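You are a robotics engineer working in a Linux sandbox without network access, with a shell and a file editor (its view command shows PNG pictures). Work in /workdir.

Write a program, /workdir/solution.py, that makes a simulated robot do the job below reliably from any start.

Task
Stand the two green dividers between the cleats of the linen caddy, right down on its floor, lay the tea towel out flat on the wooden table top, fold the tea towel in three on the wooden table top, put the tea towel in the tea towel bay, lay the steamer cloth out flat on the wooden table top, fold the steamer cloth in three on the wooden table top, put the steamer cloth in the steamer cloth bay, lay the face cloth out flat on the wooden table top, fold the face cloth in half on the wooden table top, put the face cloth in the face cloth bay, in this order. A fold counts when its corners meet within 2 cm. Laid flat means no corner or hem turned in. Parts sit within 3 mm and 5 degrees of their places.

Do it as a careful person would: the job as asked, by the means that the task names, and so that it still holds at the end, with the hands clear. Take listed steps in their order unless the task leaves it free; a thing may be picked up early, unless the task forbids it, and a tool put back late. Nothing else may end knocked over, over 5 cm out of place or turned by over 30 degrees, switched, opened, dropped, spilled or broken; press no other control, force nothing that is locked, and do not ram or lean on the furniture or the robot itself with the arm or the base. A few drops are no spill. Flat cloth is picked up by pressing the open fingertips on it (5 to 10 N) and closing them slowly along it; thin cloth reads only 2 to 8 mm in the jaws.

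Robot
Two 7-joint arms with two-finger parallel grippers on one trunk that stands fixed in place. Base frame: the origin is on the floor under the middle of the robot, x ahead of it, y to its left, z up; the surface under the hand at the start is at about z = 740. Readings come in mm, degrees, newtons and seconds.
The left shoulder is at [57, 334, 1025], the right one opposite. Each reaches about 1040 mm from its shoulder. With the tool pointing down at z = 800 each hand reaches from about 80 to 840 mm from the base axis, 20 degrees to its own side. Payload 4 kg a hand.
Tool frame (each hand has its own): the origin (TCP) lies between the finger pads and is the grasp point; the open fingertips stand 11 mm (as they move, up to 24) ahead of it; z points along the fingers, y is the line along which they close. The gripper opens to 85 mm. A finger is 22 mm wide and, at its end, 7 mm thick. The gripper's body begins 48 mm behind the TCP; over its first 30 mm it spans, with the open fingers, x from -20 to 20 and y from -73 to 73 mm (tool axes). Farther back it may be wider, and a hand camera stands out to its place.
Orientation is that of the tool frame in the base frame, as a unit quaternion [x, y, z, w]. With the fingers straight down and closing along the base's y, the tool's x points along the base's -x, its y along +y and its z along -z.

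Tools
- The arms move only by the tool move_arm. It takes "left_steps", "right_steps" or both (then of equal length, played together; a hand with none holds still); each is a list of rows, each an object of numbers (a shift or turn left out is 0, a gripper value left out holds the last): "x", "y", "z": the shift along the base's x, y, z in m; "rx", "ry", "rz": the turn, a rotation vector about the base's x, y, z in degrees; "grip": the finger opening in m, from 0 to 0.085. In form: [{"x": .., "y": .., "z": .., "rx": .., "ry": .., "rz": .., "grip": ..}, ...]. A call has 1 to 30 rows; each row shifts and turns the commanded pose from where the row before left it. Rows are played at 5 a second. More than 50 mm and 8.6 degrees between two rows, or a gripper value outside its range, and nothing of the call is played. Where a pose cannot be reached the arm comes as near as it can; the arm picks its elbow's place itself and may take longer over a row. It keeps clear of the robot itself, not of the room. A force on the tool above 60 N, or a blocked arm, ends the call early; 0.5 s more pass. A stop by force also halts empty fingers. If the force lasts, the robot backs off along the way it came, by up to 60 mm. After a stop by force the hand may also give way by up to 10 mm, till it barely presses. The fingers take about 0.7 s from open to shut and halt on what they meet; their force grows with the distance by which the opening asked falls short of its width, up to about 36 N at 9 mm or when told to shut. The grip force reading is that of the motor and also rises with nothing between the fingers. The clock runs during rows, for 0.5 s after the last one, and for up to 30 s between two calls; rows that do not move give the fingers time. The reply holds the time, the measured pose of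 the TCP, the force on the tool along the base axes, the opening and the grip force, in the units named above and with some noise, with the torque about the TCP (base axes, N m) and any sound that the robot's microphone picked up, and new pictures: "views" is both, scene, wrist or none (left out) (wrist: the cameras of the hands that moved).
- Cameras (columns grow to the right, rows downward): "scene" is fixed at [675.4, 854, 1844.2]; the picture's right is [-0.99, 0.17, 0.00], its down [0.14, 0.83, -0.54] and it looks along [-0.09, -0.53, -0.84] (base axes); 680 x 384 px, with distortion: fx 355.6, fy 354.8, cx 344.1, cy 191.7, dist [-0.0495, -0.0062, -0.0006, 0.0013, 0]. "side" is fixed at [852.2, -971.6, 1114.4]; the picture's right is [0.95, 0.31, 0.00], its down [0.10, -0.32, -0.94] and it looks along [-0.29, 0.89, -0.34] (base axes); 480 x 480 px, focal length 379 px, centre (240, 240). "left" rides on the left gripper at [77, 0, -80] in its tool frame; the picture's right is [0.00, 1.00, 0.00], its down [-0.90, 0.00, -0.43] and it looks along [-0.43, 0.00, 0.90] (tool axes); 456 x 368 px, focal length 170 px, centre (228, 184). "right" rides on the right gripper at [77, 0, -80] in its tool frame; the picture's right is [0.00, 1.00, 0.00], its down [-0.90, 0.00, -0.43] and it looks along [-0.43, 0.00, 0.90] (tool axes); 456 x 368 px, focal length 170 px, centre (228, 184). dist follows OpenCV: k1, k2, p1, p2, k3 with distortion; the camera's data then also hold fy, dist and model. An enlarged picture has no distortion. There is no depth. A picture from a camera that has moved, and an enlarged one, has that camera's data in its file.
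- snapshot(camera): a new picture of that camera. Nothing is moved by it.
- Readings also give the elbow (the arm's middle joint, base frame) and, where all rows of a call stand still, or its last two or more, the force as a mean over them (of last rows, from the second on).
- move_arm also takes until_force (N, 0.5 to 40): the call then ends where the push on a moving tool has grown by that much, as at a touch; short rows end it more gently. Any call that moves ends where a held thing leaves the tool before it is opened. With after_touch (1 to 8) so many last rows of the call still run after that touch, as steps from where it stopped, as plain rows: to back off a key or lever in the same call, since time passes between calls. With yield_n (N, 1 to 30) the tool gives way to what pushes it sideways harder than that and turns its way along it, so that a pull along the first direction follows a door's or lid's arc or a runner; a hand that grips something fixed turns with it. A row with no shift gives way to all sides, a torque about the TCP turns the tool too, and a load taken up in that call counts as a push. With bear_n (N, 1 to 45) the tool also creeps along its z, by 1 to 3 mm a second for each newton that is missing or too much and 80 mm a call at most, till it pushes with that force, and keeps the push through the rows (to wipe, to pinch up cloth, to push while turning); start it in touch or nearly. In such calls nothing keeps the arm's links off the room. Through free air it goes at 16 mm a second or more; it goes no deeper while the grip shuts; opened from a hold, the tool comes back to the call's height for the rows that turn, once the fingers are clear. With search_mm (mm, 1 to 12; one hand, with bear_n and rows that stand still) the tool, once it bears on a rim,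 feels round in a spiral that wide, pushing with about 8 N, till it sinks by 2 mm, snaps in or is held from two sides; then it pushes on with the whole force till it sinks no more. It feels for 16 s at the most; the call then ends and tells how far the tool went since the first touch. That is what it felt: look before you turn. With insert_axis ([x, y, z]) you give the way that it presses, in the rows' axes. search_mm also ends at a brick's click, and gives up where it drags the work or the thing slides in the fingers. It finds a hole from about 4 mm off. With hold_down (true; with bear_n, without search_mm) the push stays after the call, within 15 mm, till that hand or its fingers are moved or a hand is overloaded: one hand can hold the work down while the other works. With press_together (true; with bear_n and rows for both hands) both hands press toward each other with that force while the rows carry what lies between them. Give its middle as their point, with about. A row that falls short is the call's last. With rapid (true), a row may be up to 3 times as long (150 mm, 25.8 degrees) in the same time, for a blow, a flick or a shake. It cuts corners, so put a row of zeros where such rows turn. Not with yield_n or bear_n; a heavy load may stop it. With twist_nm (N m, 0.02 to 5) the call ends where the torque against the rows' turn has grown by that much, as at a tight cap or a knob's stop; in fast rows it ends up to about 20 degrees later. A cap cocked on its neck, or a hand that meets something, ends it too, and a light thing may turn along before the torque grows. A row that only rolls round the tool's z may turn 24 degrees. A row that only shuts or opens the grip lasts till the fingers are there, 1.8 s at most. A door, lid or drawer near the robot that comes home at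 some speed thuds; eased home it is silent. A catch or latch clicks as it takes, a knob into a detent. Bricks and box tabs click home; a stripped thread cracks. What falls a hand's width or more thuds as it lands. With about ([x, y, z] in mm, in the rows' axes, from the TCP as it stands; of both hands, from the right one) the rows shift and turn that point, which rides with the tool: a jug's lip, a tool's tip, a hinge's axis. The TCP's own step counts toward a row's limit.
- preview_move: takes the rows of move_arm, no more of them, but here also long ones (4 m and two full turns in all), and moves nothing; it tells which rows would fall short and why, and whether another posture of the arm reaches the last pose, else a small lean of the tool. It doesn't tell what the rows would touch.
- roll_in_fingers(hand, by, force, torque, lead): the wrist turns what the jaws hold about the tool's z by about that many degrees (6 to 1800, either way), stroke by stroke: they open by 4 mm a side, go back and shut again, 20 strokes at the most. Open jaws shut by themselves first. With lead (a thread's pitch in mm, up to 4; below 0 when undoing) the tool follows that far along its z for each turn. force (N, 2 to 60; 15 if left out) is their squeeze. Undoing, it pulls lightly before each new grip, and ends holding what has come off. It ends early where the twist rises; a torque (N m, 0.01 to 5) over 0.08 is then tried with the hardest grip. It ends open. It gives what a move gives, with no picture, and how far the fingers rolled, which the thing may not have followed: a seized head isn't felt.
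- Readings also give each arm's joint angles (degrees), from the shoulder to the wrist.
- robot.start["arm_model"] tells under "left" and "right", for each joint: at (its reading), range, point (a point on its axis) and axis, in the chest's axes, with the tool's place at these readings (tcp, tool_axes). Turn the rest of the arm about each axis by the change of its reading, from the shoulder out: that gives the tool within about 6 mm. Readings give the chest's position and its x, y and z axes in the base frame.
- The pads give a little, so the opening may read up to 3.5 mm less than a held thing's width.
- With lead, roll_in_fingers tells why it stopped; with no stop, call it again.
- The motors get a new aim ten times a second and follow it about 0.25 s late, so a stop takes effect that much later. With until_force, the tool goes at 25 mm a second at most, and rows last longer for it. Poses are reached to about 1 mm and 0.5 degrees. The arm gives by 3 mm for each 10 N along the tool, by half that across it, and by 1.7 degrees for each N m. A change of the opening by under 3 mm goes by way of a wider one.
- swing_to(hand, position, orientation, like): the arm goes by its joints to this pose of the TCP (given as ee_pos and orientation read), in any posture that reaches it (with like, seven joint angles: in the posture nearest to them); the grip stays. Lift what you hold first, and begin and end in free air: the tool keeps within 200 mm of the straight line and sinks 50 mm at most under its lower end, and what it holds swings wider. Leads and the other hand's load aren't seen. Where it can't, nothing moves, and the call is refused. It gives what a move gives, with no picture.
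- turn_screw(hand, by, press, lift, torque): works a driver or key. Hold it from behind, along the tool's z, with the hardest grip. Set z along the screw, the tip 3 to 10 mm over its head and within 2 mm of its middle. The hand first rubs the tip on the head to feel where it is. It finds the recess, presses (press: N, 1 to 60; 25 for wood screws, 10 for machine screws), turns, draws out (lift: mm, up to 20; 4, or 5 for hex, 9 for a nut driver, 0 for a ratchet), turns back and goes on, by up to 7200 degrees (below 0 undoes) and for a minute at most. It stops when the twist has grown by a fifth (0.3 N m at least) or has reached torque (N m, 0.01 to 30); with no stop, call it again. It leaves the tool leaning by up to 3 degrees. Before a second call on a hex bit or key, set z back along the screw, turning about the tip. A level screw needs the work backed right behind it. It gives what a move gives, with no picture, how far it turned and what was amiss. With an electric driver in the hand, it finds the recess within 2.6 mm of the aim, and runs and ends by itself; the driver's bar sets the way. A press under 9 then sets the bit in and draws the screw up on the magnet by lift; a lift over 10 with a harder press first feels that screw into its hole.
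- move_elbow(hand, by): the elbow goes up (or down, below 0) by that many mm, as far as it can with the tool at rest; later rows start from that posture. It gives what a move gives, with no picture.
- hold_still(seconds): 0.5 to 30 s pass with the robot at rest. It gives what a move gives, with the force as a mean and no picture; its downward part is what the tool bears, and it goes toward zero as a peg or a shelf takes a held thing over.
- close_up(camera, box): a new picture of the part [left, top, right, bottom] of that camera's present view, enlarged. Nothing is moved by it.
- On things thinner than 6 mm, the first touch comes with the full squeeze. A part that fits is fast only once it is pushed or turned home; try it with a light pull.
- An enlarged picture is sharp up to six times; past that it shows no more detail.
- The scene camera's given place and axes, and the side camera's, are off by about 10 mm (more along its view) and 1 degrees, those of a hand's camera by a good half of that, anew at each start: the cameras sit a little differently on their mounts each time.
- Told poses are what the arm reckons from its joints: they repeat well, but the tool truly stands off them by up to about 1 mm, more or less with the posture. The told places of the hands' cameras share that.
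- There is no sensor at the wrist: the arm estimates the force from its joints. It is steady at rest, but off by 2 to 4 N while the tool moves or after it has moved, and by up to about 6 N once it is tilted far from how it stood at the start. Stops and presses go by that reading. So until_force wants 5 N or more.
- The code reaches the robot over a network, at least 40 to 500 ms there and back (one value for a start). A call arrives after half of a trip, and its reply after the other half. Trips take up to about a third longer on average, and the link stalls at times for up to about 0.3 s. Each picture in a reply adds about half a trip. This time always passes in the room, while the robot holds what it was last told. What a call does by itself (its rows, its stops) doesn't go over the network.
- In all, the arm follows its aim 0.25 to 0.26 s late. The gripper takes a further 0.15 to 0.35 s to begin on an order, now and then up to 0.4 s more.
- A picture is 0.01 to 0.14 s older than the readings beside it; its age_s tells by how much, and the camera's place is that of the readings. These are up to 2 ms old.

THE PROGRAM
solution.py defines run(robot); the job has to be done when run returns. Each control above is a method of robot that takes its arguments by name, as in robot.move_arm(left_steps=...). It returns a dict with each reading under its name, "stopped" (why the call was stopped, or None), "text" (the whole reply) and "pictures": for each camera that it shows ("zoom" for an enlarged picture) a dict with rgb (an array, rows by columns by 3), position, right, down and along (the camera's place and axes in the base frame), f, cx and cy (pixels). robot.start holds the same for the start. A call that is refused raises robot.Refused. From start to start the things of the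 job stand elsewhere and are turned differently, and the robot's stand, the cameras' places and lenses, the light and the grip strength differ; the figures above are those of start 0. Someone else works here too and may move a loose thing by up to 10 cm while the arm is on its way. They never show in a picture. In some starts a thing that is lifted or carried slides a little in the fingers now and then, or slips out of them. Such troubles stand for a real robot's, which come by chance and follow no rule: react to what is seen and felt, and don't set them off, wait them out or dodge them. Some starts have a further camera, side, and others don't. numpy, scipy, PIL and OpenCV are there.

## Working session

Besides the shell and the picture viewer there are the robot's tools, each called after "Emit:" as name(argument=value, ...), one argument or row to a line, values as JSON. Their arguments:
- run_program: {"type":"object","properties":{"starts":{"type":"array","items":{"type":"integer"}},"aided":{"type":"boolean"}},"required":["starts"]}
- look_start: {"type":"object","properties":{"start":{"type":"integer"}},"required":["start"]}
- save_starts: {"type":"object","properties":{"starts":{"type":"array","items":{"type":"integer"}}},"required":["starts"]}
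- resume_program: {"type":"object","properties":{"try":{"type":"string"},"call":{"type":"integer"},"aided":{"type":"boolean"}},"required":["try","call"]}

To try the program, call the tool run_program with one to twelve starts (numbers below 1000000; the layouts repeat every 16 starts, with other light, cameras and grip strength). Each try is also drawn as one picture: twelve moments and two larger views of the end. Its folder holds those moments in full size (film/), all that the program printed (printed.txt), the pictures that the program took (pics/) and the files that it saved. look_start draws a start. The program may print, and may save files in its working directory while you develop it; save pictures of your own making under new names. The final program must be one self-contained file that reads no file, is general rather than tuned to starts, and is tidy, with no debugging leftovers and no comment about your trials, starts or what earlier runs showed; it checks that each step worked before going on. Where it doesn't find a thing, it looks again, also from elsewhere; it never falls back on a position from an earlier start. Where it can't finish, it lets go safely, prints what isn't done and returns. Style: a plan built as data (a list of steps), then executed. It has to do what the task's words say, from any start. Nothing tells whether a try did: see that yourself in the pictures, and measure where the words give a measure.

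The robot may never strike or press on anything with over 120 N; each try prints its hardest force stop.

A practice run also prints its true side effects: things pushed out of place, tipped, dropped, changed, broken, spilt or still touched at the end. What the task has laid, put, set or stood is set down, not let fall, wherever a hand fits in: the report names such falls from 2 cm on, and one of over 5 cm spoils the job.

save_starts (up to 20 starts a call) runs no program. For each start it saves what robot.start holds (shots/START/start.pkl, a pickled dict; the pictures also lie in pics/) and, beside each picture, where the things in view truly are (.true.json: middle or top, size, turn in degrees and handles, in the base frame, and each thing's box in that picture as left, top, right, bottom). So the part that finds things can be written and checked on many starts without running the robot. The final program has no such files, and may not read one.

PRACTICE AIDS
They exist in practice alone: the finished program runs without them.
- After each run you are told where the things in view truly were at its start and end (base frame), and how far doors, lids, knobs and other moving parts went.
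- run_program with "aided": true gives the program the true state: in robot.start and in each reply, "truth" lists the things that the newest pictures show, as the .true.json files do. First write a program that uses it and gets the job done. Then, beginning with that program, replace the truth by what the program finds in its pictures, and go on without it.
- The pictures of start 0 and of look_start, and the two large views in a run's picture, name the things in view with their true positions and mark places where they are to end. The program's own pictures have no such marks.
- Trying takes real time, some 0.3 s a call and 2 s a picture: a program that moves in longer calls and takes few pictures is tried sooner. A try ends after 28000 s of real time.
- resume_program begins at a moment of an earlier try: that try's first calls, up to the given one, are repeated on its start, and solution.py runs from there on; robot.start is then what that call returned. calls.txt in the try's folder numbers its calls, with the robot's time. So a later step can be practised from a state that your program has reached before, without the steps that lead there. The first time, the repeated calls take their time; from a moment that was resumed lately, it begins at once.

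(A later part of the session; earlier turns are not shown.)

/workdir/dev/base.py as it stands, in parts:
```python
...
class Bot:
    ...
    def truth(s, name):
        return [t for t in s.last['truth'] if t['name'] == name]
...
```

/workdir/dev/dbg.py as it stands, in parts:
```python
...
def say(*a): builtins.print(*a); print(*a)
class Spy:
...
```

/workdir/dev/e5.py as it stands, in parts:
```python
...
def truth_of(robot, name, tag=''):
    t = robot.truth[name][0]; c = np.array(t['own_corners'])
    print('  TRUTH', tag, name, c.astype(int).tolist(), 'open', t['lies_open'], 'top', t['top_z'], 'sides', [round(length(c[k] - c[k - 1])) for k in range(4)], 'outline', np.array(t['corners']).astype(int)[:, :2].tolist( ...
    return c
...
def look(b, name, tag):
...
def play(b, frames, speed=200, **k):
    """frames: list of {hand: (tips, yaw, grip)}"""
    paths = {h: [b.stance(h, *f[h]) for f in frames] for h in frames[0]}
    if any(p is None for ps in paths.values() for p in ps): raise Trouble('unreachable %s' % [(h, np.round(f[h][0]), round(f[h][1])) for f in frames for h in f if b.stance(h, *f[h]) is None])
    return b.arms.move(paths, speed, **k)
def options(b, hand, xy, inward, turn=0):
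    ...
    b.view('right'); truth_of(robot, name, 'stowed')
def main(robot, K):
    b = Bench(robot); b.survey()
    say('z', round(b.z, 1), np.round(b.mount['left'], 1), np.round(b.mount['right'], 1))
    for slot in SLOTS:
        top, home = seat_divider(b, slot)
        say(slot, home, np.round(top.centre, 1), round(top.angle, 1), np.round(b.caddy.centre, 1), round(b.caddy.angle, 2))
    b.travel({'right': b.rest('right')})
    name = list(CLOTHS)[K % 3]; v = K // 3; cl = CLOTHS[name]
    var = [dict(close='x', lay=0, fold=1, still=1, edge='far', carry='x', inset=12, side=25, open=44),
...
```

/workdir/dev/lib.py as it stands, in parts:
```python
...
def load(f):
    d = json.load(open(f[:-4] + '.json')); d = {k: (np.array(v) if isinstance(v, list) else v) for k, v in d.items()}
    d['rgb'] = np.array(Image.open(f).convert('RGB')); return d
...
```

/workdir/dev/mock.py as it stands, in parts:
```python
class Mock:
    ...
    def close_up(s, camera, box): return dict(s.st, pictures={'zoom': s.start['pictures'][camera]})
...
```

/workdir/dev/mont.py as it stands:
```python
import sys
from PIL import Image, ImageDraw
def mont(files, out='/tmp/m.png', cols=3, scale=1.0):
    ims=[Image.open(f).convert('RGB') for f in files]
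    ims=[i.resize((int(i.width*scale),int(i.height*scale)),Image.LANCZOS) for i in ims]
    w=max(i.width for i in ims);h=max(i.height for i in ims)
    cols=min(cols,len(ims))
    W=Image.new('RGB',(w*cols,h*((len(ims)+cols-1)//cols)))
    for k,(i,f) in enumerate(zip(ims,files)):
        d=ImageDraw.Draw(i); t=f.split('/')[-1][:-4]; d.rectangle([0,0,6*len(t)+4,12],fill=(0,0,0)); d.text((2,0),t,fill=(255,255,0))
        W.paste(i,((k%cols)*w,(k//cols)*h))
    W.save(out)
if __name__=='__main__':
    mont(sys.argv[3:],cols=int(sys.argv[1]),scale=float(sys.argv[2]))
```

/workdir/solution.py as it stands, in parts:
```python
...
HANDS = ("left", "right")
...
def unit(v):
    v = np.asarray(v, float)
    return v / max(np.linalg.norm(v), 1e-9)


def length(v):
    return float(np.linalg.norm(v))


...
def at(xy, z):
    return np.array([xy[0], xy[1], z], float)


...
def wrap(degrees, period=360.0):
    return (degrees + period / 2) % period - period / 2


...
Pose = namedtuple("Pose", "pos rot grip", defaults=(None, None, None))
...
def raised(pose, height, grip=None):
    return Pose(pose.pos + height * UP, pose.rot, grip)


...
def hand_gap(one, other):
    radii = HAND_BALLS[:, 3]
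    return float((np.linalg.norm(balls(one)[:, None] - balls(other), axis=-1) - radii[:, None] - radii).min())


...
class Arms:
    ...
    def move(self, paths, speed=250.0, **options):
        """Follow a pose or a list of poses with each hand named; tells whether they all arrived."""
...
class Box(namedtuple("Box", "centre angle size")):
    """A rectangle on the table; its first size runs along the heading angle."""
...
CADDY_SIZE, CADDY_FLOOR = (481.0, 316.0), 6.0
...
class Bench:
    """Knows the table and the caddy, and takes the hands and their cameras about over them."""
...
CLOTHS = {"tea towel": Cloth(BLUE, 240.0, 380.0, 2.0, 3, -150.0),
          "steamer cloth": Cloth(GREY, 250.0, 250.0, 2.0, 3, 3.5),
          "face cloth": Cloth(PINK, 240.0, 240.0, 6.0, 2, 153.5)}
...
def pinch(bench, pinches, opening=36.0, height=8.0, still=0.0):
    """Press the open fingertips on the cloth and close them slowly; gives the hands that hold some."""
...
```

```bash
cd /workdir; for s in 0 1 2 3 4 5 6 7 8 9 10 11; do echo "== $s"; grep -v -e '^left_' -e '^right' -e '^clock' -e '^  File' -e '^    [ a-z~^]' runs/006_start$s/log.txt | awk '/HOME/{if(!p)print prev} {if($0~/HOME/){p=1}; if(p&&n<9){print;n++}; prev=$0}' | sed 's/real=[0-9]* //; s/ j\[.*//' | cut -c1-170; done; head -c 1500 runs/006_start5/calls.txt | tail -c 600
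```

```text
== 0
  #29 t=60.3 move_arm 10 {'until_force': 8} R [652.7, -260.6, 791.6] F[-0.8, 0.2, 0.2] o11.8/36
HOME [0.3 0.1 2.3]
  #30 t=77.6 move_arm 2 {'bear_n': 14} R [651.5, -261.7, 791.1] F[1.6, -5.8, 7.9] o11.8/36
ri
HOME [-0.9 -1.   1.8]
  #31 t=79.3 move_arm 3  R [647.2, -257.7, 854.6] F[-1.7, -0.5, -1.8] o30.0/0
Traceback (most recent call last):
<run_path>.Trouble: the arm did not get there: out of reach

FAIL Trouble('the arm did not get there: out of reach')
== 1
  #31 t=59.0 move_arm 10 {'until_force': 8} R [603.2, -109.1, 789.7] F[-0.2, 0.1, 6.3] o12.0/45
HOME [-0.2  0.5 -0.3]
  #32 t=61.0 move_arm 3  R [601.9, -109.4, 855.8] F[-0.2, 1.9, -0.5] o30.0/0
far True [562.4 132.7] 7.1 [ 534.9 -109.7] 0.04
  #33 t=62.8 move_arm 6  R [534.1, -174.7, 989.6] F[1.1, 0.9, -0.5] o85.2/0
  #36 t=66.9 move_arm 14  R [542.9, 207.2, 1057.7] F[-0.4, 0.9, 0.9] o85.2/0
  #38 t=69.0 move_arm 6  R [428.0, 249.9, 949.8] F[0.3, 0.1, -0.8] o85.2/0
  #41 t=71.3 move_arm 4  R [426.1, 250.6, 817.4] F[-0.2, 0.9, 0.9] o24.0/0
  #42 t=73.3 move_arm 7 {'until_force': 7} R [426.7, 250.8, 783.1] F[-1.3, 0.2, -0.1] o24.0/0
  #43 t=74.9 move_arm 2  R [426.8, 251.0, 783.4] F[-1.2, 0.6, -0.4] o12.0/45
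== 2
  #29 t=57.8 move_arm 10 {'until_force': 8} R [554.0, -160.6, 812.7] F[-0.8, 1.1, 1.5] o12.0/42
HOME [ 0.2 -0.5 22.4]
  #30 t=75.0 move_arm 2 {'bear_n': 14} R [549.9, -161.1, 810.4] F[-0.3, -4.7, 7.3] o12.0/42
righ
HOME [-3.9 -1.  20.1]
  #31 t=91.8 move_arm 2 {'bear_n': 14} R [549.9, -160.2, 808.5] F[-1.1, -5.9, 9.5] o12.0/42
HOME [-3.9 -0.1 18.2]
  #32 t=108.6 move_arm 2 {'bear_n': 14} R [556.1, -160.2, 805.2] F[-0.2, 4.8, 3.9] o12.0/42
righ
  #33 t=110.2 move_arm 3  R [555.9, -163.6, 871.8] F[1.4, -0.8, -0.2] o30.0/0
== 3
  #29 t=62.5 move_arm 10 {'until_force': 8} R [652.9, -260.0, 788.2] F[-1.3, -0.1, 1.7] o11.9/41
HOME [-0.  -0.7 -1.5]
  #30 t=64.2 move_arm 3  R [651.8, -259.9, 858.1] F[-2.7, 0.6, -0.6] o30.0/0
far True [475.8  71.4] -30.4 [ 584.4 -259.3] 0.03
  #31 t=69.7 move_arm 24  R [583.1, -324.8, 989.6] F[-2.6, -0.8, 2.7] o85.1/0
  #34 t=74.2 move_arm 14  R [572.9, 40.8, 1064.4] F[-2.0, -0.9, 0.0] o85.1/0
  #36 t=76.4 move_arm 6  R [505.0, -41.2, 949.6] F[-3.0, 0.6, 0.0] o85.1/0
  #39 t=79.0 move_arm 4  R [512.2, -41.4, 817.0] F[0.4, 1.2, 0.2] o23.8/0
  #40 t=81.1 move_arm 7 {'until_force': 7} R [512.4, -41.4, 782.1] F[-1.4, 1.2, 0.2] o23.8/0
  #41 t=82.8 move_arm 2  R [512.4, -41.4, 782.4] F[-2.3, 0.3, 0.1] o11.9/41
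== 4
  #31 t=67.6 move_arm 10 {'until_force': 8} R [654.8, -259.7, 805.4] F[0.3, -2.4, 2.2] o12.2/45
HOME [ 1.   0.7 15.5]
  #32 t=85.0 move_arm 2 {'bear_n': 14} R [653.0, -258.8, 804.8] F[-1.5, -4.4, 8.8] o12.2/44
HOME [-0.8  1.6 14.9]
  #33 t=102.1 move_arm 2 {'bear_n': 14} R [654.9, -258.0, 804.9] F[-3.1, -2.3, 7.7] o12.2/45
righ
HOME [ 1.1  2.4 15. ]
  #34 t=119.1 move_arm 2 {'bear_n': 14} R [659.4, -260.0, 804.4] F[0.3, 1.1, 6.6] o12.2/45
  #35 t=120.9 move_arm 3  R [657.9, -262.2, 869.3] F[-0.7, 0.3, -0.2] o30.0/0
far False [565.7  68.4] 66.7 [ 585.3 -260.4] -0.01
== 5
  #29 t=62.4 move_arm 10 {'until_force': 8} R [603.5, -209.3, 810.2] F[0.7, -3.0, 1.4] o12.0/32
HOME [ 1.8 -0.3 20.1]
  #30 t=79.6 move_arm 2 {'bear_n': 14} R [601.3, -212.6, 807.5] F[6.3, -4.1, 6.3] o12.0/33
HOME [-0.4 -3.6 17.4]
  #31 t=96.5 move_arm 2 {'bear_n': 14} R [601.2, -208.4, 806.5] F[-2.4, -4.3, 7.5] o12.0/33
HOME [-0.5  0.6 16.4]
  #32 t=113.4 move_arm 2 {'bear_n': 14} R [607.5, -211.9, 805.9] F[0.6, 3.9, 5.3] o12.0/32
  #33 t=115.1 move_arm 3  R [605.1, -217.0, 871.6] F[-1.0, -1.7, -2.2] o30.0/0
Traceback (most recent call last):
<run_path>.Trouble: the arm did not get there: out of reach
== 6
  #29 t=54.2 move_arm 10 {'until_force': 8} R [652.8, -259.3, 806.1] F[3.2, -1.6, 5.1] o12.1/24
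HOME [-0.3 -0.2 16.4]
  #30 t=71.4 move_arm 2 {'bear_n': 14} R [652.6, -257.0, 805.5] F[-2.3, -4.6, 10.5] o12.1/24
righ
HOME [-0.5  2.1 15.8]
  #31 t=88.1 move_arm 2 {'bear_n': 14} R [654.8, -258.3, 804.4] F[1.6, 3.0, 8.3] o12.1/24
HOME [ 1.7  0.8 14.7]
  #32 t=104.9 move_arm 2 {'bear_n': 14} R [659.7, -257.6, 804.0] F[0.0, 2.5, 8.1] o12.1/24
  #33 t=106.6 move_arm 3  R [658.7, -260.5, 869.5] F[2.1, -1.7, 0.6] o30.4/0
far False [616.8  38.7] 28.8 [ 584.6 -259.2] 0.06
== 7
  #29 t=59.4 move_arm 10 {'until_force': 8} R [651.7, -259.5, 788.7] F[0.7, 0.9, 2.2] o11.9/45
HOME [-0.3  1.4 -1.2]
  #30 t=61.0 move_arm 3  R [650.2, -258.8, 858.6] F[-0.4, 0.7, -0.2] o30.0/0
far True [557.9 -18.2] -4.8 [ 583.5 -260.5] -0.27
  #31 t=62.8 move_arm 6  R [582.0, -324.9, 989.9] F[-0.2, 2.0, 0.1] o85.1/0
  #34 t=67.1 move_arm 14  R [575.2, 41.0, 1065.2] F[-0.9, 0.2, -0.4] o85.1/0
  #36 t=69.2 move_arm 6  R [495.6, 108.5, 950.2] F[0.5, 0.0, 0.4] o85.1/0
  #39 t=71.6 move_arm 4  R [503.4, 108.7, 817.7] F[-0.4, 0.6, -1.3] o24.4/0
  #40 t=73.7 move_arm 7 {'until_force': 7} R [503.5, 109.1, 782.4] F[-0.5, 0.5, 0.8] o24.4/0
  #41 t=75.1 move_arm 2  R [503.6, 109.0, 782.8] F[-0.3, 0.3, 1.3] o11.9/45
== 8
  #29 t=72.1 move_arm 10 {'until_force': 8} R [654.0, -259.5, 810.3] F[1.2, 0.9, 0.5] o12.0/31
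HOME [ 1.1 -0.  20.2]
  #30 t=89.6 move_arm 2 {'bear_n': 14} R [653.2, -256.2, 807.9] F[-5.5, -2.1, 7.5] o12.0/31
HOME [ 0.3  3.3 17.8]
  #31 t=106.9 move_arm 2 {'bear_n': 14} R [654.2, -257.4, 803.5] F[2.9, 4.8, 5.7] o12.0/30
HOME [ 1.3  2.1 13.4]
  #32 t=124.5 move_arm 2 {'bear_n': 14} R [650.0, -249.3, 784.8] F[-0.8, 1.3, 1.6] o12.0/31
rig
  #33 t=126.5 move_arm 3  R [649.8, -249.9, 854.0] F[-0.5, 0.5, -0.4] o30.0/0
far True [606.8  52.8] 1.1 [ 584.4 -259.6] 0.13
== 9
  #29 t=59.3 move_arm 10 {'until_force': 8} R [656.3, -160.2, 825.8] F[0.3, -1.7, 0.9] o12.2/25
HOME [ 2.4 -0.8 36.5]
  #30 t=65.1 move_arm 2 {'bear_n': 14} R [653.4, -164.8, 807.6] F[0.9, -1.5, -0.8] o12.2/24
r
HOME [-0.5 -5.4 18.3]
  #31 t=82.4 move_arm 2 {'bear_n': 14} R [654.7, -166.1, 807.1] F[1.4, 2.5, 7.6] o12.2/25
righ
HOME [ 0.8 -6.7 17.8]
  #32 t=99.2 move_arm 2 {'bear_n': 14} R [660.0, -169.8, 807.0] F[1.0, 1.7, 6.8] o12.2/24
righ
== 10
  #29 t=60.5 move_arm 10 {'until_force': 8} R [551.5, -259.3, 807.9] F[0.8, 0.3, 0.9] o11.9/40
HOME [ 0.2  0.5 17.7]
  #30 t=77.8 move_arm 2 {'bear_n': 14} R [552.9, -261.0, 807.1] F[2.7, -0.5, 4.5] o11.9/41
HOME [ 1.6 -1.2 16.9]
  #31 t=94.7 move_arm 2 {'bear_n': 14} R [553.2, -263.1, 806.6] F[5.3, 4.3, 5.2] o11.9/41
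HOME [ 1.9 -3.3 16.4]
  #32 t=109.4 move_arm 2 {'bear_n': 14} R [558.2, -262.5, 787.3] F[2.3, 2.4, 1.0] o11.9/41
  #33 t=111.1 move_arm 3  R [557.6, -263.6, 857.6] F[1.8, 1.5, -0.7] o30.0/0
far True [466.5  25.1] 18.3 [ 482.8 -259.9] 0.07
  #34 t=112.9 move_arm 6  R [483.0, -325.0, 990.4] F[1.0, 1.2, 0.8] o85.3/0
== 11
  #29 t=62.6 move_arm 10 {'until_force': 8} R [552.0, -160.3, 790.0] F[0.1, -1.4, 2.0] o12.0/27
HOME [ 0.8  1.  -0.2]
  #30 t=65.0 move_arm 3  R [550.8, -159.9, 859.5] F[-0.4, -1.5, -0.4] o30.4/0
far True [555.9 190.2] -10.0 [ 482.7 -160. ] 0.29
  #31 t=67.7 move_arm 6  R [481.8, -224.7, 990.0] F[0.2, -0.8, 0.0] o84.7/0
  #34 t=72.3 move_arm 14  R [471.8, 140.3, 1065.2] F[0.8, -1.2, 1.0] o84.7/0
  #36 t=74.5 move_arm 6  R [420.3, 61.9, 950.8] F[0.3, -1.4, 0.2] o84.7/0
  #39 t=77.2 move_arm 4  R [443.1, 59.8, 817.5] F[0.5, -1.2, 1.0] o23.9/0
  #40 t=79.3 move_arm 7 {'until_force': 7} R [443.0, 59.9, 782.6] F[0.3, -1.6, 1.0] o23.9/0
  #41 t=81.0 move_arm 2  R [443.0, 59.9, 782.9] F[0.5, -1.4, 1.0] o12.0/27
17.3 s swing_to
3 17.5 s snapshot
4 17.8 s snapshot
5 21.3 s move_arm
6 21.5 s snapshot
7 21.8 s snapshot
8 25.4 s move_arm
9 25.6 s snapshot
10 25.9 s snapshot
11 29.1 s move_arm
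12 29.4 s snapshot
13 29.7 s snapshot
14 32.4 s move_arm
15 34.5 s move_arm
16 36.0 s move_arm
17 43.0 s move_arm
18 43.2 s snapshot
19 43.7 s snapshot
20 47.6 s move_arm
21 47.8 s snapshot
22 49.9 s move_arm
23 50.1 s snapshot
24 50.6 s close_up
25 52.7 s move_arm
26 54.8 s move_arm
27 56.5 s move_arm
28 60.2 s move_arm
29 62.4 s move_arm
30 79.6 s move_arm
31 96.5 s move_arm
32 113.4 s move_arm
33 115.1 s move_arm
```

```bash
cd /workdir; f() { grep -v -e '^left_' -e '^right' -e '^clock' -e '^  File' -e '^    [ a-z~^]' runs/006_start$1/log.txt | sed 's/real=[0-9]* //; s/ j\[[^]]*\]//g' | cut -c1-200; }; f 2 | tail -12; f 10 | tail -10;  f 7 | sed -n '28,60p'
```

```text
far False [419.7 172.9] 33.7 [ 485.3 -159.8] -0.24
  #34 t=112.0 move_arm 6  R [484.9, -228.4, 986.6] F[0.4, 0.9, -0.7] o85.2/0
  #37 t=116.0 move_arm 14  R [480.4, 136.4, 1062.5] F[0.3, 0.1, -2.0] o85.2/0
  #39 t=118.1 move_arm 6  R [399.4, 44.9, 947.3] F[1.6, 1.6, 0.1] o85.2/0
  #42 t=120.4 move_arm 4  R [407.3, 45.0, 814.5] F[0.1, -0.1, 0.5] o24.0/0
  #43 t=122.4 move_arm 7 {'until_force': 7} R [407.2, 45.7, 780.2] F[-0.4, 0.0, 0.7] o24.0/0
  #44 t=124.0 move_arm 2  R [407.6, 45.5, 780.2] F[0.5, -1.0, 1.0] o12.0/42
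  #45 t=126.0 move_arm 14  R [414.6, -22.4, 842.7] F[1.2, 1.3, 0.5] o0.0/32
Traceback (most recent call last):
<run_path>.Trouble: the arm did not get there: stopped in row 7 (right hand): the held thing left the tool; the commanded pose is now the measured one

FAIL Trouble('the arm did not get there: stopped in row 7 (right hand): the held thing left the tool; the commanded pose is now the measured one')
  #37 t=117.2 move_arm 14  R [473.1, 41.2, 1065.6] F[1.8, 1.3, -0.9] o85.3/0
  #39 t=119.4 move_arm 6  R [402.8, -61.2, 950.4] F[2.2, 0.1, -1.1] o85.3/0
  #42 t=121.9 move_arm 4  R [408.6, -64.2, 817.9] F[1.3, -0.3, 0.0] o24.3/0
  #43 t=124.0 move_arm 7 {'until_force': 7} R [408.7, -64.3, 783.5] F[0.3, -0.1, 0.6] o24.3/0
  #44 t=125.5 move_arm 2  R [408.7, -64.3, 783.6] F[0.6, 0.3, 2.3] o11.9/41
  #45 t=127.4 move_arm 15  R [409.9, -118.9, 845.6] F[2.0, -0.4, -0.5] o0.0/30
Traceback (most recent call last):
<run_path>.Trouble: the arm did not get there: stopped in row 7 (right hand): the held thing left the tool; the commanded pose is now the measured one

FAIL Trouble('the arm did not get there: stopped in row 7 (right hand): the held thing left the tool; the commanded pose is now the measured one')
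  #43 t=81.2 move_arm 10 {'until_force': 8} R [522.4, -259.6, 810.3] F[-0.4, -1.5, 0.8] o11.9/45
HOME [ 0.6  0.2 20.4]
  #44 t=98.8 move_arm 2 {'bear_n': 14} R [519.7, -259.3, 807.7] F[3.0, -4.9, 7.4] o11.9/45
ri
HOME [-2.1  0.5 17.8]
  #45 t=115.7 move_arm 2 {'bear_n': 14} R [519.6, -259.5, 807.6] F[-1.1, -3.8, 7.6] o11.9/45
HOME [-2.2  0.3 17.7]
  #46 t=132.5 move_arm 2 {'bear_n': 14} R [526.1, -262.1, 805.3] F[-1.1, 3.0, 4.4] o11.9/45
ri
  #47 t=134.9 move_arm 3  R [525.7, -264.8, 873.2] F[-0.2, 0.6, 0.0] o30.0/0
near False [504.1 108.3] 6.9 [ 583.3 -260. ] -0.21
  #48 t=137.9 move_arm 12  R [542.9, -282.2, 968.1] F[-0.6, 1.1, -0.4] o30.0/0
steamer cloth 2
  #50 t=141.6 move_arm 14  L [875.5, 137.4, 832.8] F[-0.3, -0.7, 0.2] o36.0/0
  #51 t=142.8 move_arm 2  L [875.2, 137.8, 788.2] F[0.0, -0.9, 0.2] o36.0/0
  #52 t=144.0 move_arm 3 {'bear_n': 7} L [879.2, 138.5, 780.0] F[-0.5, -0.4, 0.3] o36.0/0
  #53 t=145.3 move_arm 3 {'bear_n': 7} L [883.5, 139.9, 772.6] F[-0.2, -0.5, 0.6] o36.0/0
  #54 t=146.6 move_arm 3 {'bear_n': 7} L [888.6, 140.1, 768.7] F[-1.5, 0.3, 3.3] o36.0/0
  #55 t=147.8 move_arm 3 {'bear_n': 7} L [890.1, 140.1, 767.9] F[-2.4, 0.1, 5.9] o36.0/1
  #56 t=151.6 move_arm 8 {'bear_n': 7} L [891.7, 140.7, 768.8] F[-1.3, 0.9, 6.9] o0.0/35
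  #57 t=152.4 move_arm 1  L [889.7, 141.4, 772.1] F[-0.2, 1.0, -0.6] o0.0/35
EMPTY
  #58 t=156.0 move_arm 13  L [685.6, 481.2, 1115.9] F[-0.3, -0.1, -0.7] o84.8/0 | R [543.0, -282.2, 967.7] F[-0.5, 1.0, 0.0] o30.0/0
  TRUTH LOOK start steamer cloth [[651, 488, 741], [715, 391, 741], [674, 430, 771], [670, 555, 741]] open 0.26 top 795.0 sides [70, 116, 64, 129] outline [[754, 532], [670, 555], [631, 424], [769, 40
  #60 t=158.4 move_arm 8  L [672.8, 542.7, 828.6] F[0.7, 0.5, 0.5] o36.0/0
  #61 t=159.4 move_arm 2  L [673.1, 543.2, 773.5] F[-0.7, -0.8, 1.1] o36.0/0
  #62 t=160.8 move_arm 3 {'bear_n': 7} L [672.9, 543.1, 765.2] F[-0.6, 0.2, 1.4] o36.0/0
  #63 t=162.0 move_arm 3 {'bear_n': 7} L [673.3, 543.1, 764.3] F[-1.7, 1.2, 5.7] o36.0/1
  #64 t=165.5 move_arm 8 {'bear_n': 7} L [675.1, 542.3, 765.4] F[-0.4, -0.8, 6.9] o1.7/45
  #65 t=166.3 move_arm 1  L [672.5, 542.8, 771.3] F[0.3, -0.7, -1.2] o1.7/44
  #66 t=170.4 move_arm 17  L [337.0, 107.7, 1112.9] F[-0.2, -0.7, -0.4] o1.7/45
  #67 t=176.0 move_arm 21  L [728.5, 108.8, 835.1] F[-0.6, -1.0, 0.6] o25.7/0
  #68 t=179.4 move_arm 14  L [520.2, 81.7, 1125.1] F[0.6, -0.6, 0.3] o85.1/0 | R [542.9, -282.4, 967.6] F[-0.8, 0.3, 0.2] o30.0/0
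```

View /workdir/runs/006_start7/film.png

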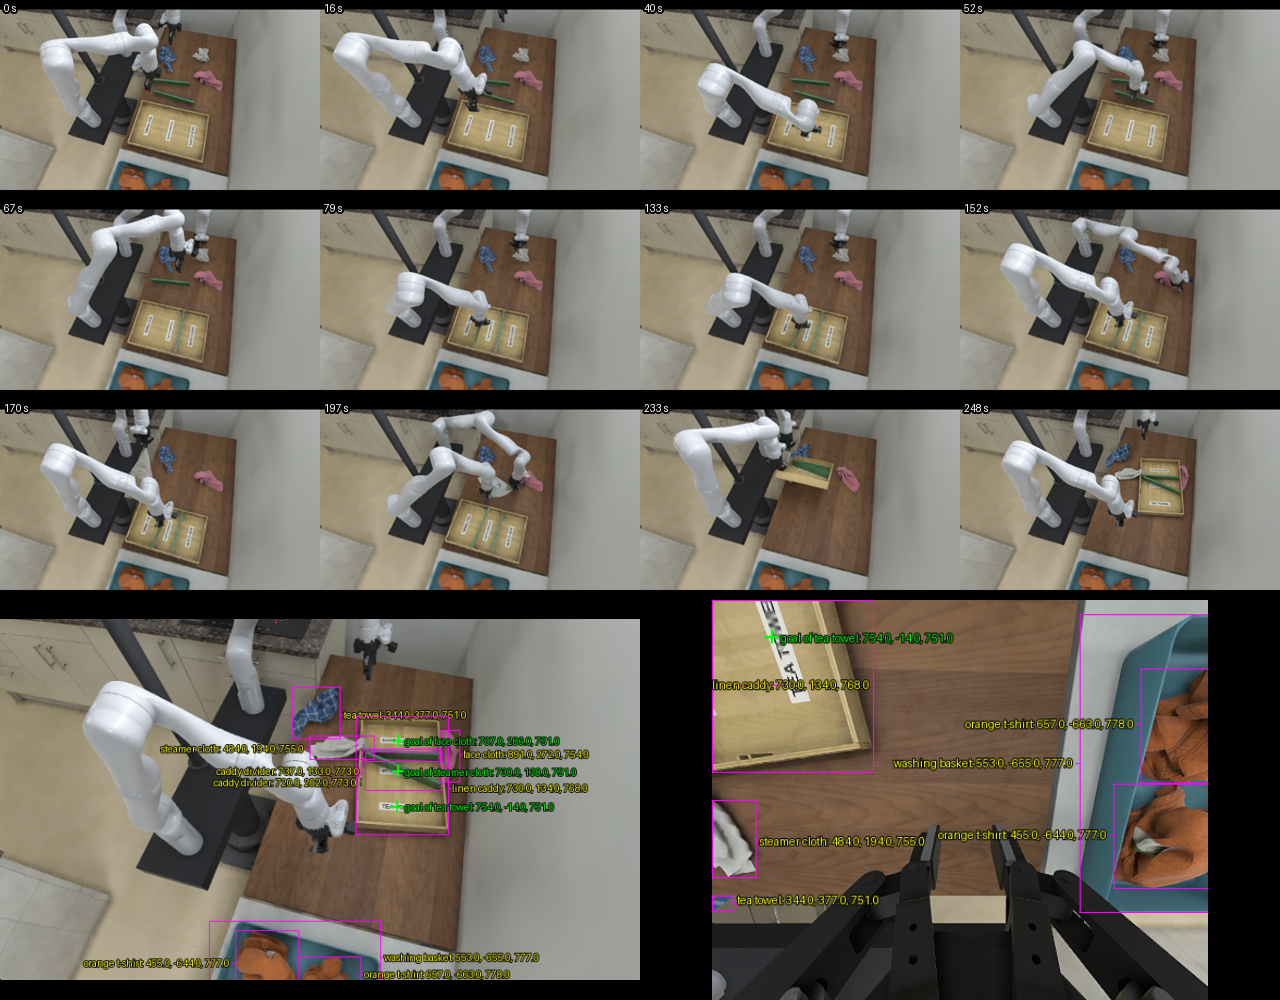

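```bash
cd /workdir; grep -h -e TRUTH -e PAIR -e GAP -e HELD -e EMPTY runs/006_start1/log.txt | sed 's/outline.*//; s/steamer cloth//' | cut -c1-200; python3 dev/mont.py 5 0.8 $(ls runs/006_start1/pics/*zoom.png | tail -n +3) $(ls runs/006_start1/pics/*right.png | tail -1)
```

```text
EMPTY
  TRUTH LOOK start  [[567, 629, 741], [621, 532, 741], [577, 552, 796], [621, 700, 741]] open 0.25 top 802.0 sides [89, 111, 73, 164] 
  TRUTH LOOK pass0  [[561, 424, 743], [384, 241, 746], [507, 331, 742], [714, 245, 741]] open 0.64 top 768.0 sides [235, 255, 152, 224] 
PAIR {0, 1} [561. 406.] 46 [402. 242.] 46 turn 44 250.0 -1.0
GAP 225 234 250.0
  TRUTH hang  [[608, 342, 1007], [607, 92, 1002], [603, 93, 767], [599, 339, 777]] open 0.06 top 1012.0 sides [230, 250, 235, 246] 
  TRUTH LOOK pass1  [[313, 339, 753], [318, 98, 744], [562, 93, 741], [554, 345, 741]] open 0.93 top 753.0 sides [241, 241, 244, 252] 
PAIR {2, 3} [542. 332.] 92 [550. 106.] 92 turn -2 250.0 1.0
GAP 222 237 250.0
  TRUTH hang  [[297, 349, 780], [309, 106, 773], [315, 93, 1000], [313, 350, 997]] open 0.08 top 1013.0 sides [218, 243, 227, 257] 
  TRUTH LOOK pass2  [[349, 355, 753], [347, 107, 742], [577, 95, 741], [582, 346, 741]] open 0.94 top 754.0 sides [233, 248, 230, 251] 
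PAIR {0, 1} [361. 342.] 90 [359. 120.] 90 turn 0 250.0 -1.0
GAP 218 225 250.0
  TRUTH hang  [[610, 346, 1009], [607, 95, 998], [587, 74, 791], [591, 325, 780]] open 0.12 top 1013.0 sides [231, 251, 209, 251] 
  TRUTH LOOK pass3  [[311, 340, 750], [325, 97, 740], [550, 79, 741], [556, 334, 741]] open 0.93 top 753.0 sides [245, 244, 226, 255] 
PAIR {2, 3} [544. 321.] 89 [538.  92.] 89 turn 1 250.0 1.0
GAP 225 237 250.0
  TRUTH hang  [[306, 358, 781], [315, 113, 772], [314, 92, 995], [316, 349, 996]] open 0.06 top 1009.0 sides [215, 245, 224, 257] 
  TRUTH LOOK pass4  [[350, 359, 749], [341, 110, 741], [577, 94, 741], [578, 345, 741]] open 0.94 top 753.0 sides [229, 249, 237, 251] 
HELD ['left', 'right'] [7.5, 1.5] [87, 87]
  TRUTH pinched  [[349, 356, 750], [347, 108, 741], [548, 94, 744], [553, 348, 748]] open 0.82 top 760.0 sides [204, 248, 202, 254] 
  TRUTH landed  [[346, 355, 749], [346, 108, 741], [451, 100, 745], [454, 351, 745]] open 0.59 top 761.0 sides [108, 247, 105, 251] 
  TRUTH LOOK fold1  [[331, 349, 750], [346, 105, 741], [420, 106, 756], [415, 350, 756]] open 0.57 top 759.0 sides [84, 245, 76, 244] 
HELD ['left', 'right'] [2.4, 2.1] [93, 93]
  TRUTH pinched  [[358, 356, 752], [376, 107, 750], [417, 105, 756], [416, 352, 757]] open 0.49 top 766.0 sides [58, 250, 41, 247] 
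  TRUTH landed  [[444, 360, 751], [459, 109, 749], [437, 104, 749], [417, 353, 751]] open 0.31 top 765.0 sides [28, 251, 23, 250] 
  TRUTH LOOK fold2  [[480, 357, 744], [494, 114, 761], [458, 102, 752], [419, 349, 753]] open 0.33 top 761.0 sides [62, 244, 39, 250] 
HELD ['left', 'right'] [1.5, 2.4] [99, 99]
  TRUTH pinched  [[470, 353, 773], [503, 124, 776], [476, 101, 754], [437, 349, 754]] open 0.29 top 776.0 sides [38, 231, 42, 251] 
  TRUTH carried  [[523, 7, 838], [522, -221, 841], [499, -246, 790], [543, -9, 761]] open 0.27 top 841.0 sides [81, 228, 61, 243] 
  TRUTH stowed  [[564, 3, 758], [554, -230, 771], [500, -249, 753], [532, -10, 752]] open 0.32 top 775.0 sides [35, 234, 60, 241] 
```

View /tmp/m.png

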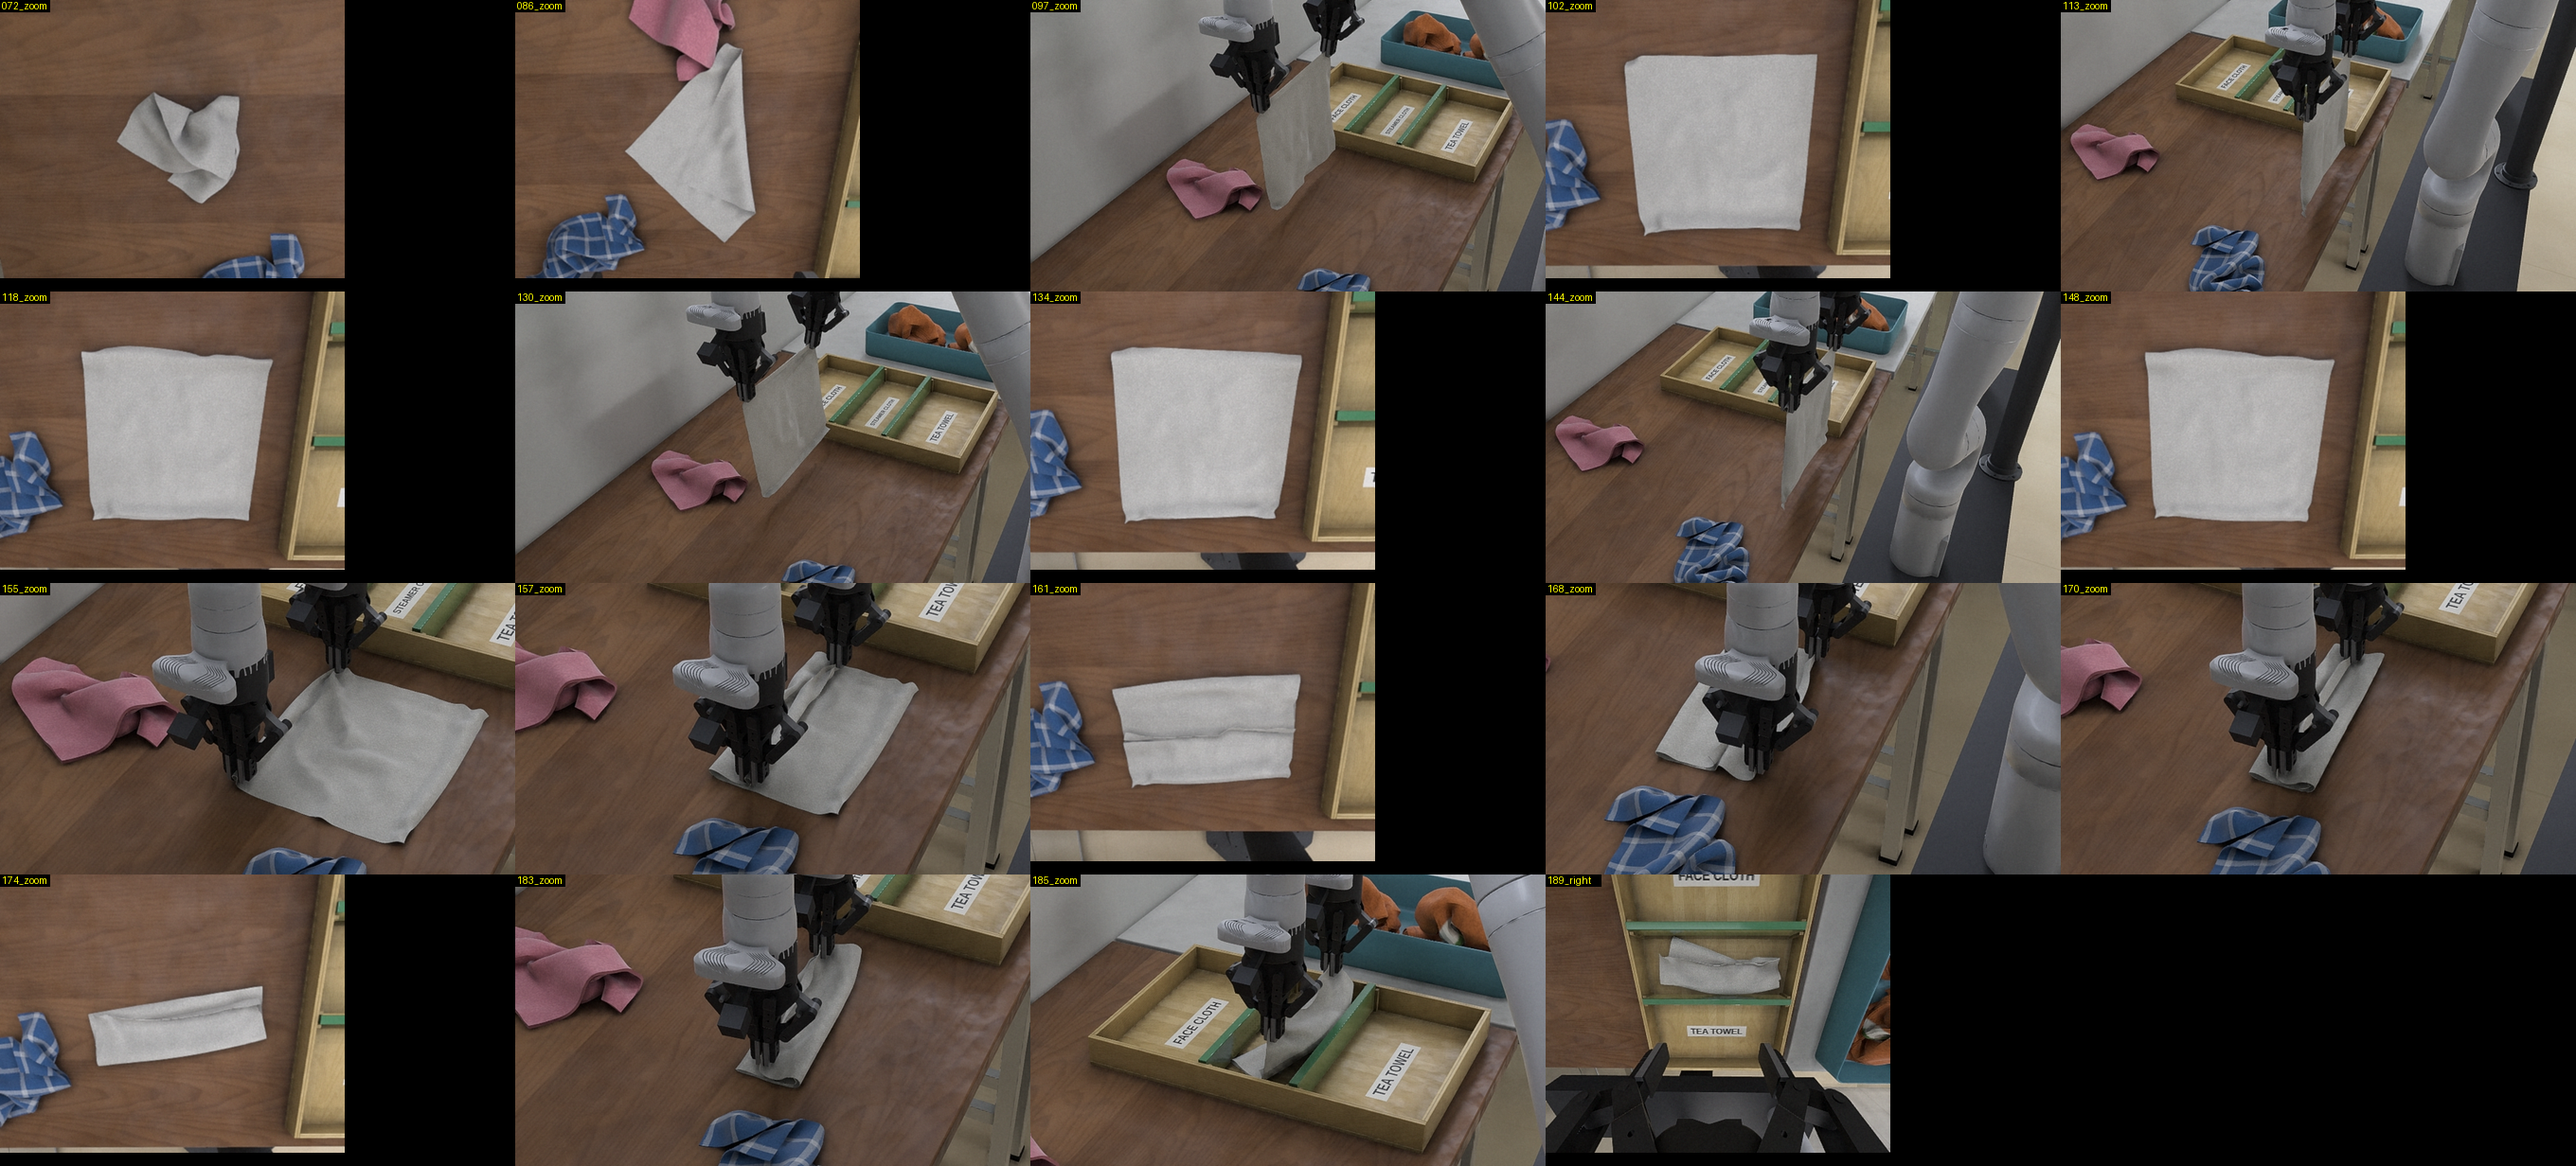

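```bash
cd /workdir; grep -B2 -A1 "LOOK pass1" runs/006_start1/log.txt | cut -c1-100; sed -n '94,100p' runs/006_start1/calls.txt; grep "#9[0-9] " runs/006_start1/log.txt | cut -c1-60
cat > dev/rs.py <<'EOF'
import traceback
def variant():
    k = 0
    while True:
        try: os.mkdir('/tmp/var/%d' % k); return k
        except FileExistsError: k += 1
def resumed(robot, k):
    class R:
        def __getattr__(s, n): return getattr(robot, n)
    r = R(); st = pickle.load(open('/workdir/shots/%d/start.pkl' % k, 'rb'))
    r.start = dict({a: st[a] for a in ('arm_model', 'chest position')}, **robot.start)
    spy = Spy(r); b = Bench(spy)
    d = pickle.load(open(LOOKS, 'rb'))[0]
    b.mount['left'], b.low, b.high, b.caddy, b.z = d[3], d[5], d[6], Box(d[7], 0., CADDY_SIZE), d[8]
    return spy, b
def tipshot(b, hand='left'):
    return b.robot.close_up(camera=hand, box=[228 - 62, 217 - 62, 228 + 62, 217 + 38])
EOF
python3 - <<'EOF'
s=open('/workdir/dev/e5.py').read()
open('/workdir/dev/x5.py','w').write(s[:s.index('def main(')])
EOF
cat > dev/e6.py <<'EOF'
LOOKS = '/workdir/runs/006_start1/looks.pkl'
def corner_pinch(b, A, B, n, close, a, s, opening, still, height):
    if A[1] < B[1]: A, B = B, A
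    e = unit(A - B)
    ins = [n, n] if close == 'x' else [unit(n - e), unit(n + e)] if close == 'diag' else [-e, e]
    xy = [A + a * n - s * e, B + a * n + s * e]
    best = None
    for (c1, p1, P1), (c2, p2, P2) in itertools.product(options(b, 'left', xy[0], ins[0])[:6], options(b, 'right', xy[1], ins[1])[:6]):
        if hand_gap(P1, P2) > 12 and (best is None or c1 + c2 < best[0]): best = (c1 + c2, p1, p2)
    ps = {'left': best[1], 'right': best[2]}
    held = pinch(b, ps, opening, height, still)
    say('HELD', [b.arms.opening(h) for h in HANDS], [round(wrap(p.yaw)) for p in ps.values()])
    return ps
def run(robot):
    K = variant(); t0 = time.time()
    robot, b = resumed(robot, 1); name = 'steamer cloth'; cl = CLOTHS[name]
    close, a, s, opening, still, rel = [('x', 3, 12, 24, 0, 'high'), ('diag', 5, 5, 30, 0, 'high'), ('y', 11, 5, 30, 0, 'high'),
        ('x', 24, 12, 30, 0, 'iron'), ('y', 11, 24, 30, 0, 'iron'), ('diag', 22, 22, 30, 0, 'iron')][K]
    say(K, close, a, s, opening, still, rel, os.getcwd(), round(t0) % 10000)
    c = look(b, name, 'before')[:, :2]; o = c[np.argsort(c[:, 0])]; n = unit(o[:2].mean(0) - o[2:].mean(0))
    ps = corner_pinch(b, o[2], o[3], n, close, a, s, opening, still, 5)
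    tipshot(b); truth_of(robot, name, 'pinched')
    mid = (ps['left'].xy + ps['right'].xy) / 2; gap = length(ps['left'].xy - ps['right'].xy)
    gap += {'x': 0, 'diag': opening * 0.7, 'y': opening}[close] * -1 + (opening if close == 'y' else 0) * 0 - 2
    def F(x, z, g=None): return {h: (at((x, mid[1] + sg * gap / 2), b.z + z), ps[h].yaw, g) for h, sg in (('left', 1), ('right', -1))}
    x1 = mid[0] + 20; x0 = x1 - 240
    play(b, [F(mid[0] - 60, 100), F(x0 + 40, 250), F(x0, 260)], 250)
    tipshot(b); truth_of(robot, name, 'hang')
    play(b, [F(x0 + 240 * s_, z) for s_, z in ((0.08, 225), (0.3, 170), (0.82, 40), (1, 16))], 200)
    tipshot(b); truth_of(robot, name, 'landed')
    if rel == 'high':
        play(b, [F(x1, 16, 24.), F(x1, 16), F(x1 + 15, 22), F(x1 + 20, 60)], 80)
    else:
        play(b, [F(x1, 3)], 60)
        b.arms.move({h: [Pose()] * 3 for h in HANDS}, bear_n=5)
        b.arms.move({h: [Pose(b.arms.aim[h].pos + [0.02 * k, 0, 0], None, float(g)) for k, g in enumerate((6, 12, 18, 24, 30, 36, 40), 1)] for h in HANDS}, bear_n=5)
        tipshot(b)
        b.arms.move({h: raised(b.arms.aim[h], 50) for h in HANDS})
    c = look(b, name, 'after'); say(c.astype(int).tolist(), robot.truth[name][0]['lies_open'], round(time.time()) % 10000)
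EOF
cat > mk.sh <<'EOF'
#!/bin/sh
cd /workdir; rm -rf /tmp/var; mkdir /tmp/var; F=""; for f in "$@"; do F="$F dev/$f.py"; done; cat dev/p[0-9]_*.py dev/dbg.py $F > solution.py; python3 -m py_compile solution.py && wc -l solution.py
EOF
./mk.sh x5 rs e6
```

```text
  #80 t=152.8 real=414 move_arm 5  L [334.2, 335.7, 825.0] F[-0.1, 0.9, 0.1] o35.7/0 j[6, 20, 9, 136
  #81 t=156.2 real=419 move_arm 14  L [412.6, 219.8, 1124.1] F[1.2, 0.6, 0.6] o85.2/0 j[17, 4, -2, 8
  TRUTH LOOK pass1 steamer cloth [[313, 339, 753], [318, 98, 744], [562, 93, 741], [554, 345, 741]] 
PAIR {2, 3} [542. 332.] 92 [550. 106.] 92 turn -2 250.0 1.0
94 182.7 s move_arm
95 182.8 s close_up
96 186.5 s move_arm
97 187.5 s move_arm
98 188.7 s move_arm
99 189.9 s move_arm
100 191.1 s move_arm
  #90 t=173.8 real=463 move_arm 7 {'until_force': 6} L [314.
  #92 t=177.1 real=473 move_arm 12  L [565.0, 336.5, 774.6] 
  #93 t=179.3 real=478 move_arm 5  L [565.1, 336.6, 823.9] F
  #94 t=182.7 real=482 move_arm 14  L [439.7, 226.2, 1125.0]
  #96 t=186.5 real=488 move_arm 14  L [359.7, 342.9, 829.2] 
  #97 t=187.5 real=489 move_arm 2  L [359.3, 341.8, 770.7] F
  #98 t=188.7 real=492 move_arm 3 {'bear_n': 7} L [359.9, 34
  #99 t=189.9 real=494 move_arm 3 {'bear_n': 7} L [359.9, 34
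951 solution.py
```

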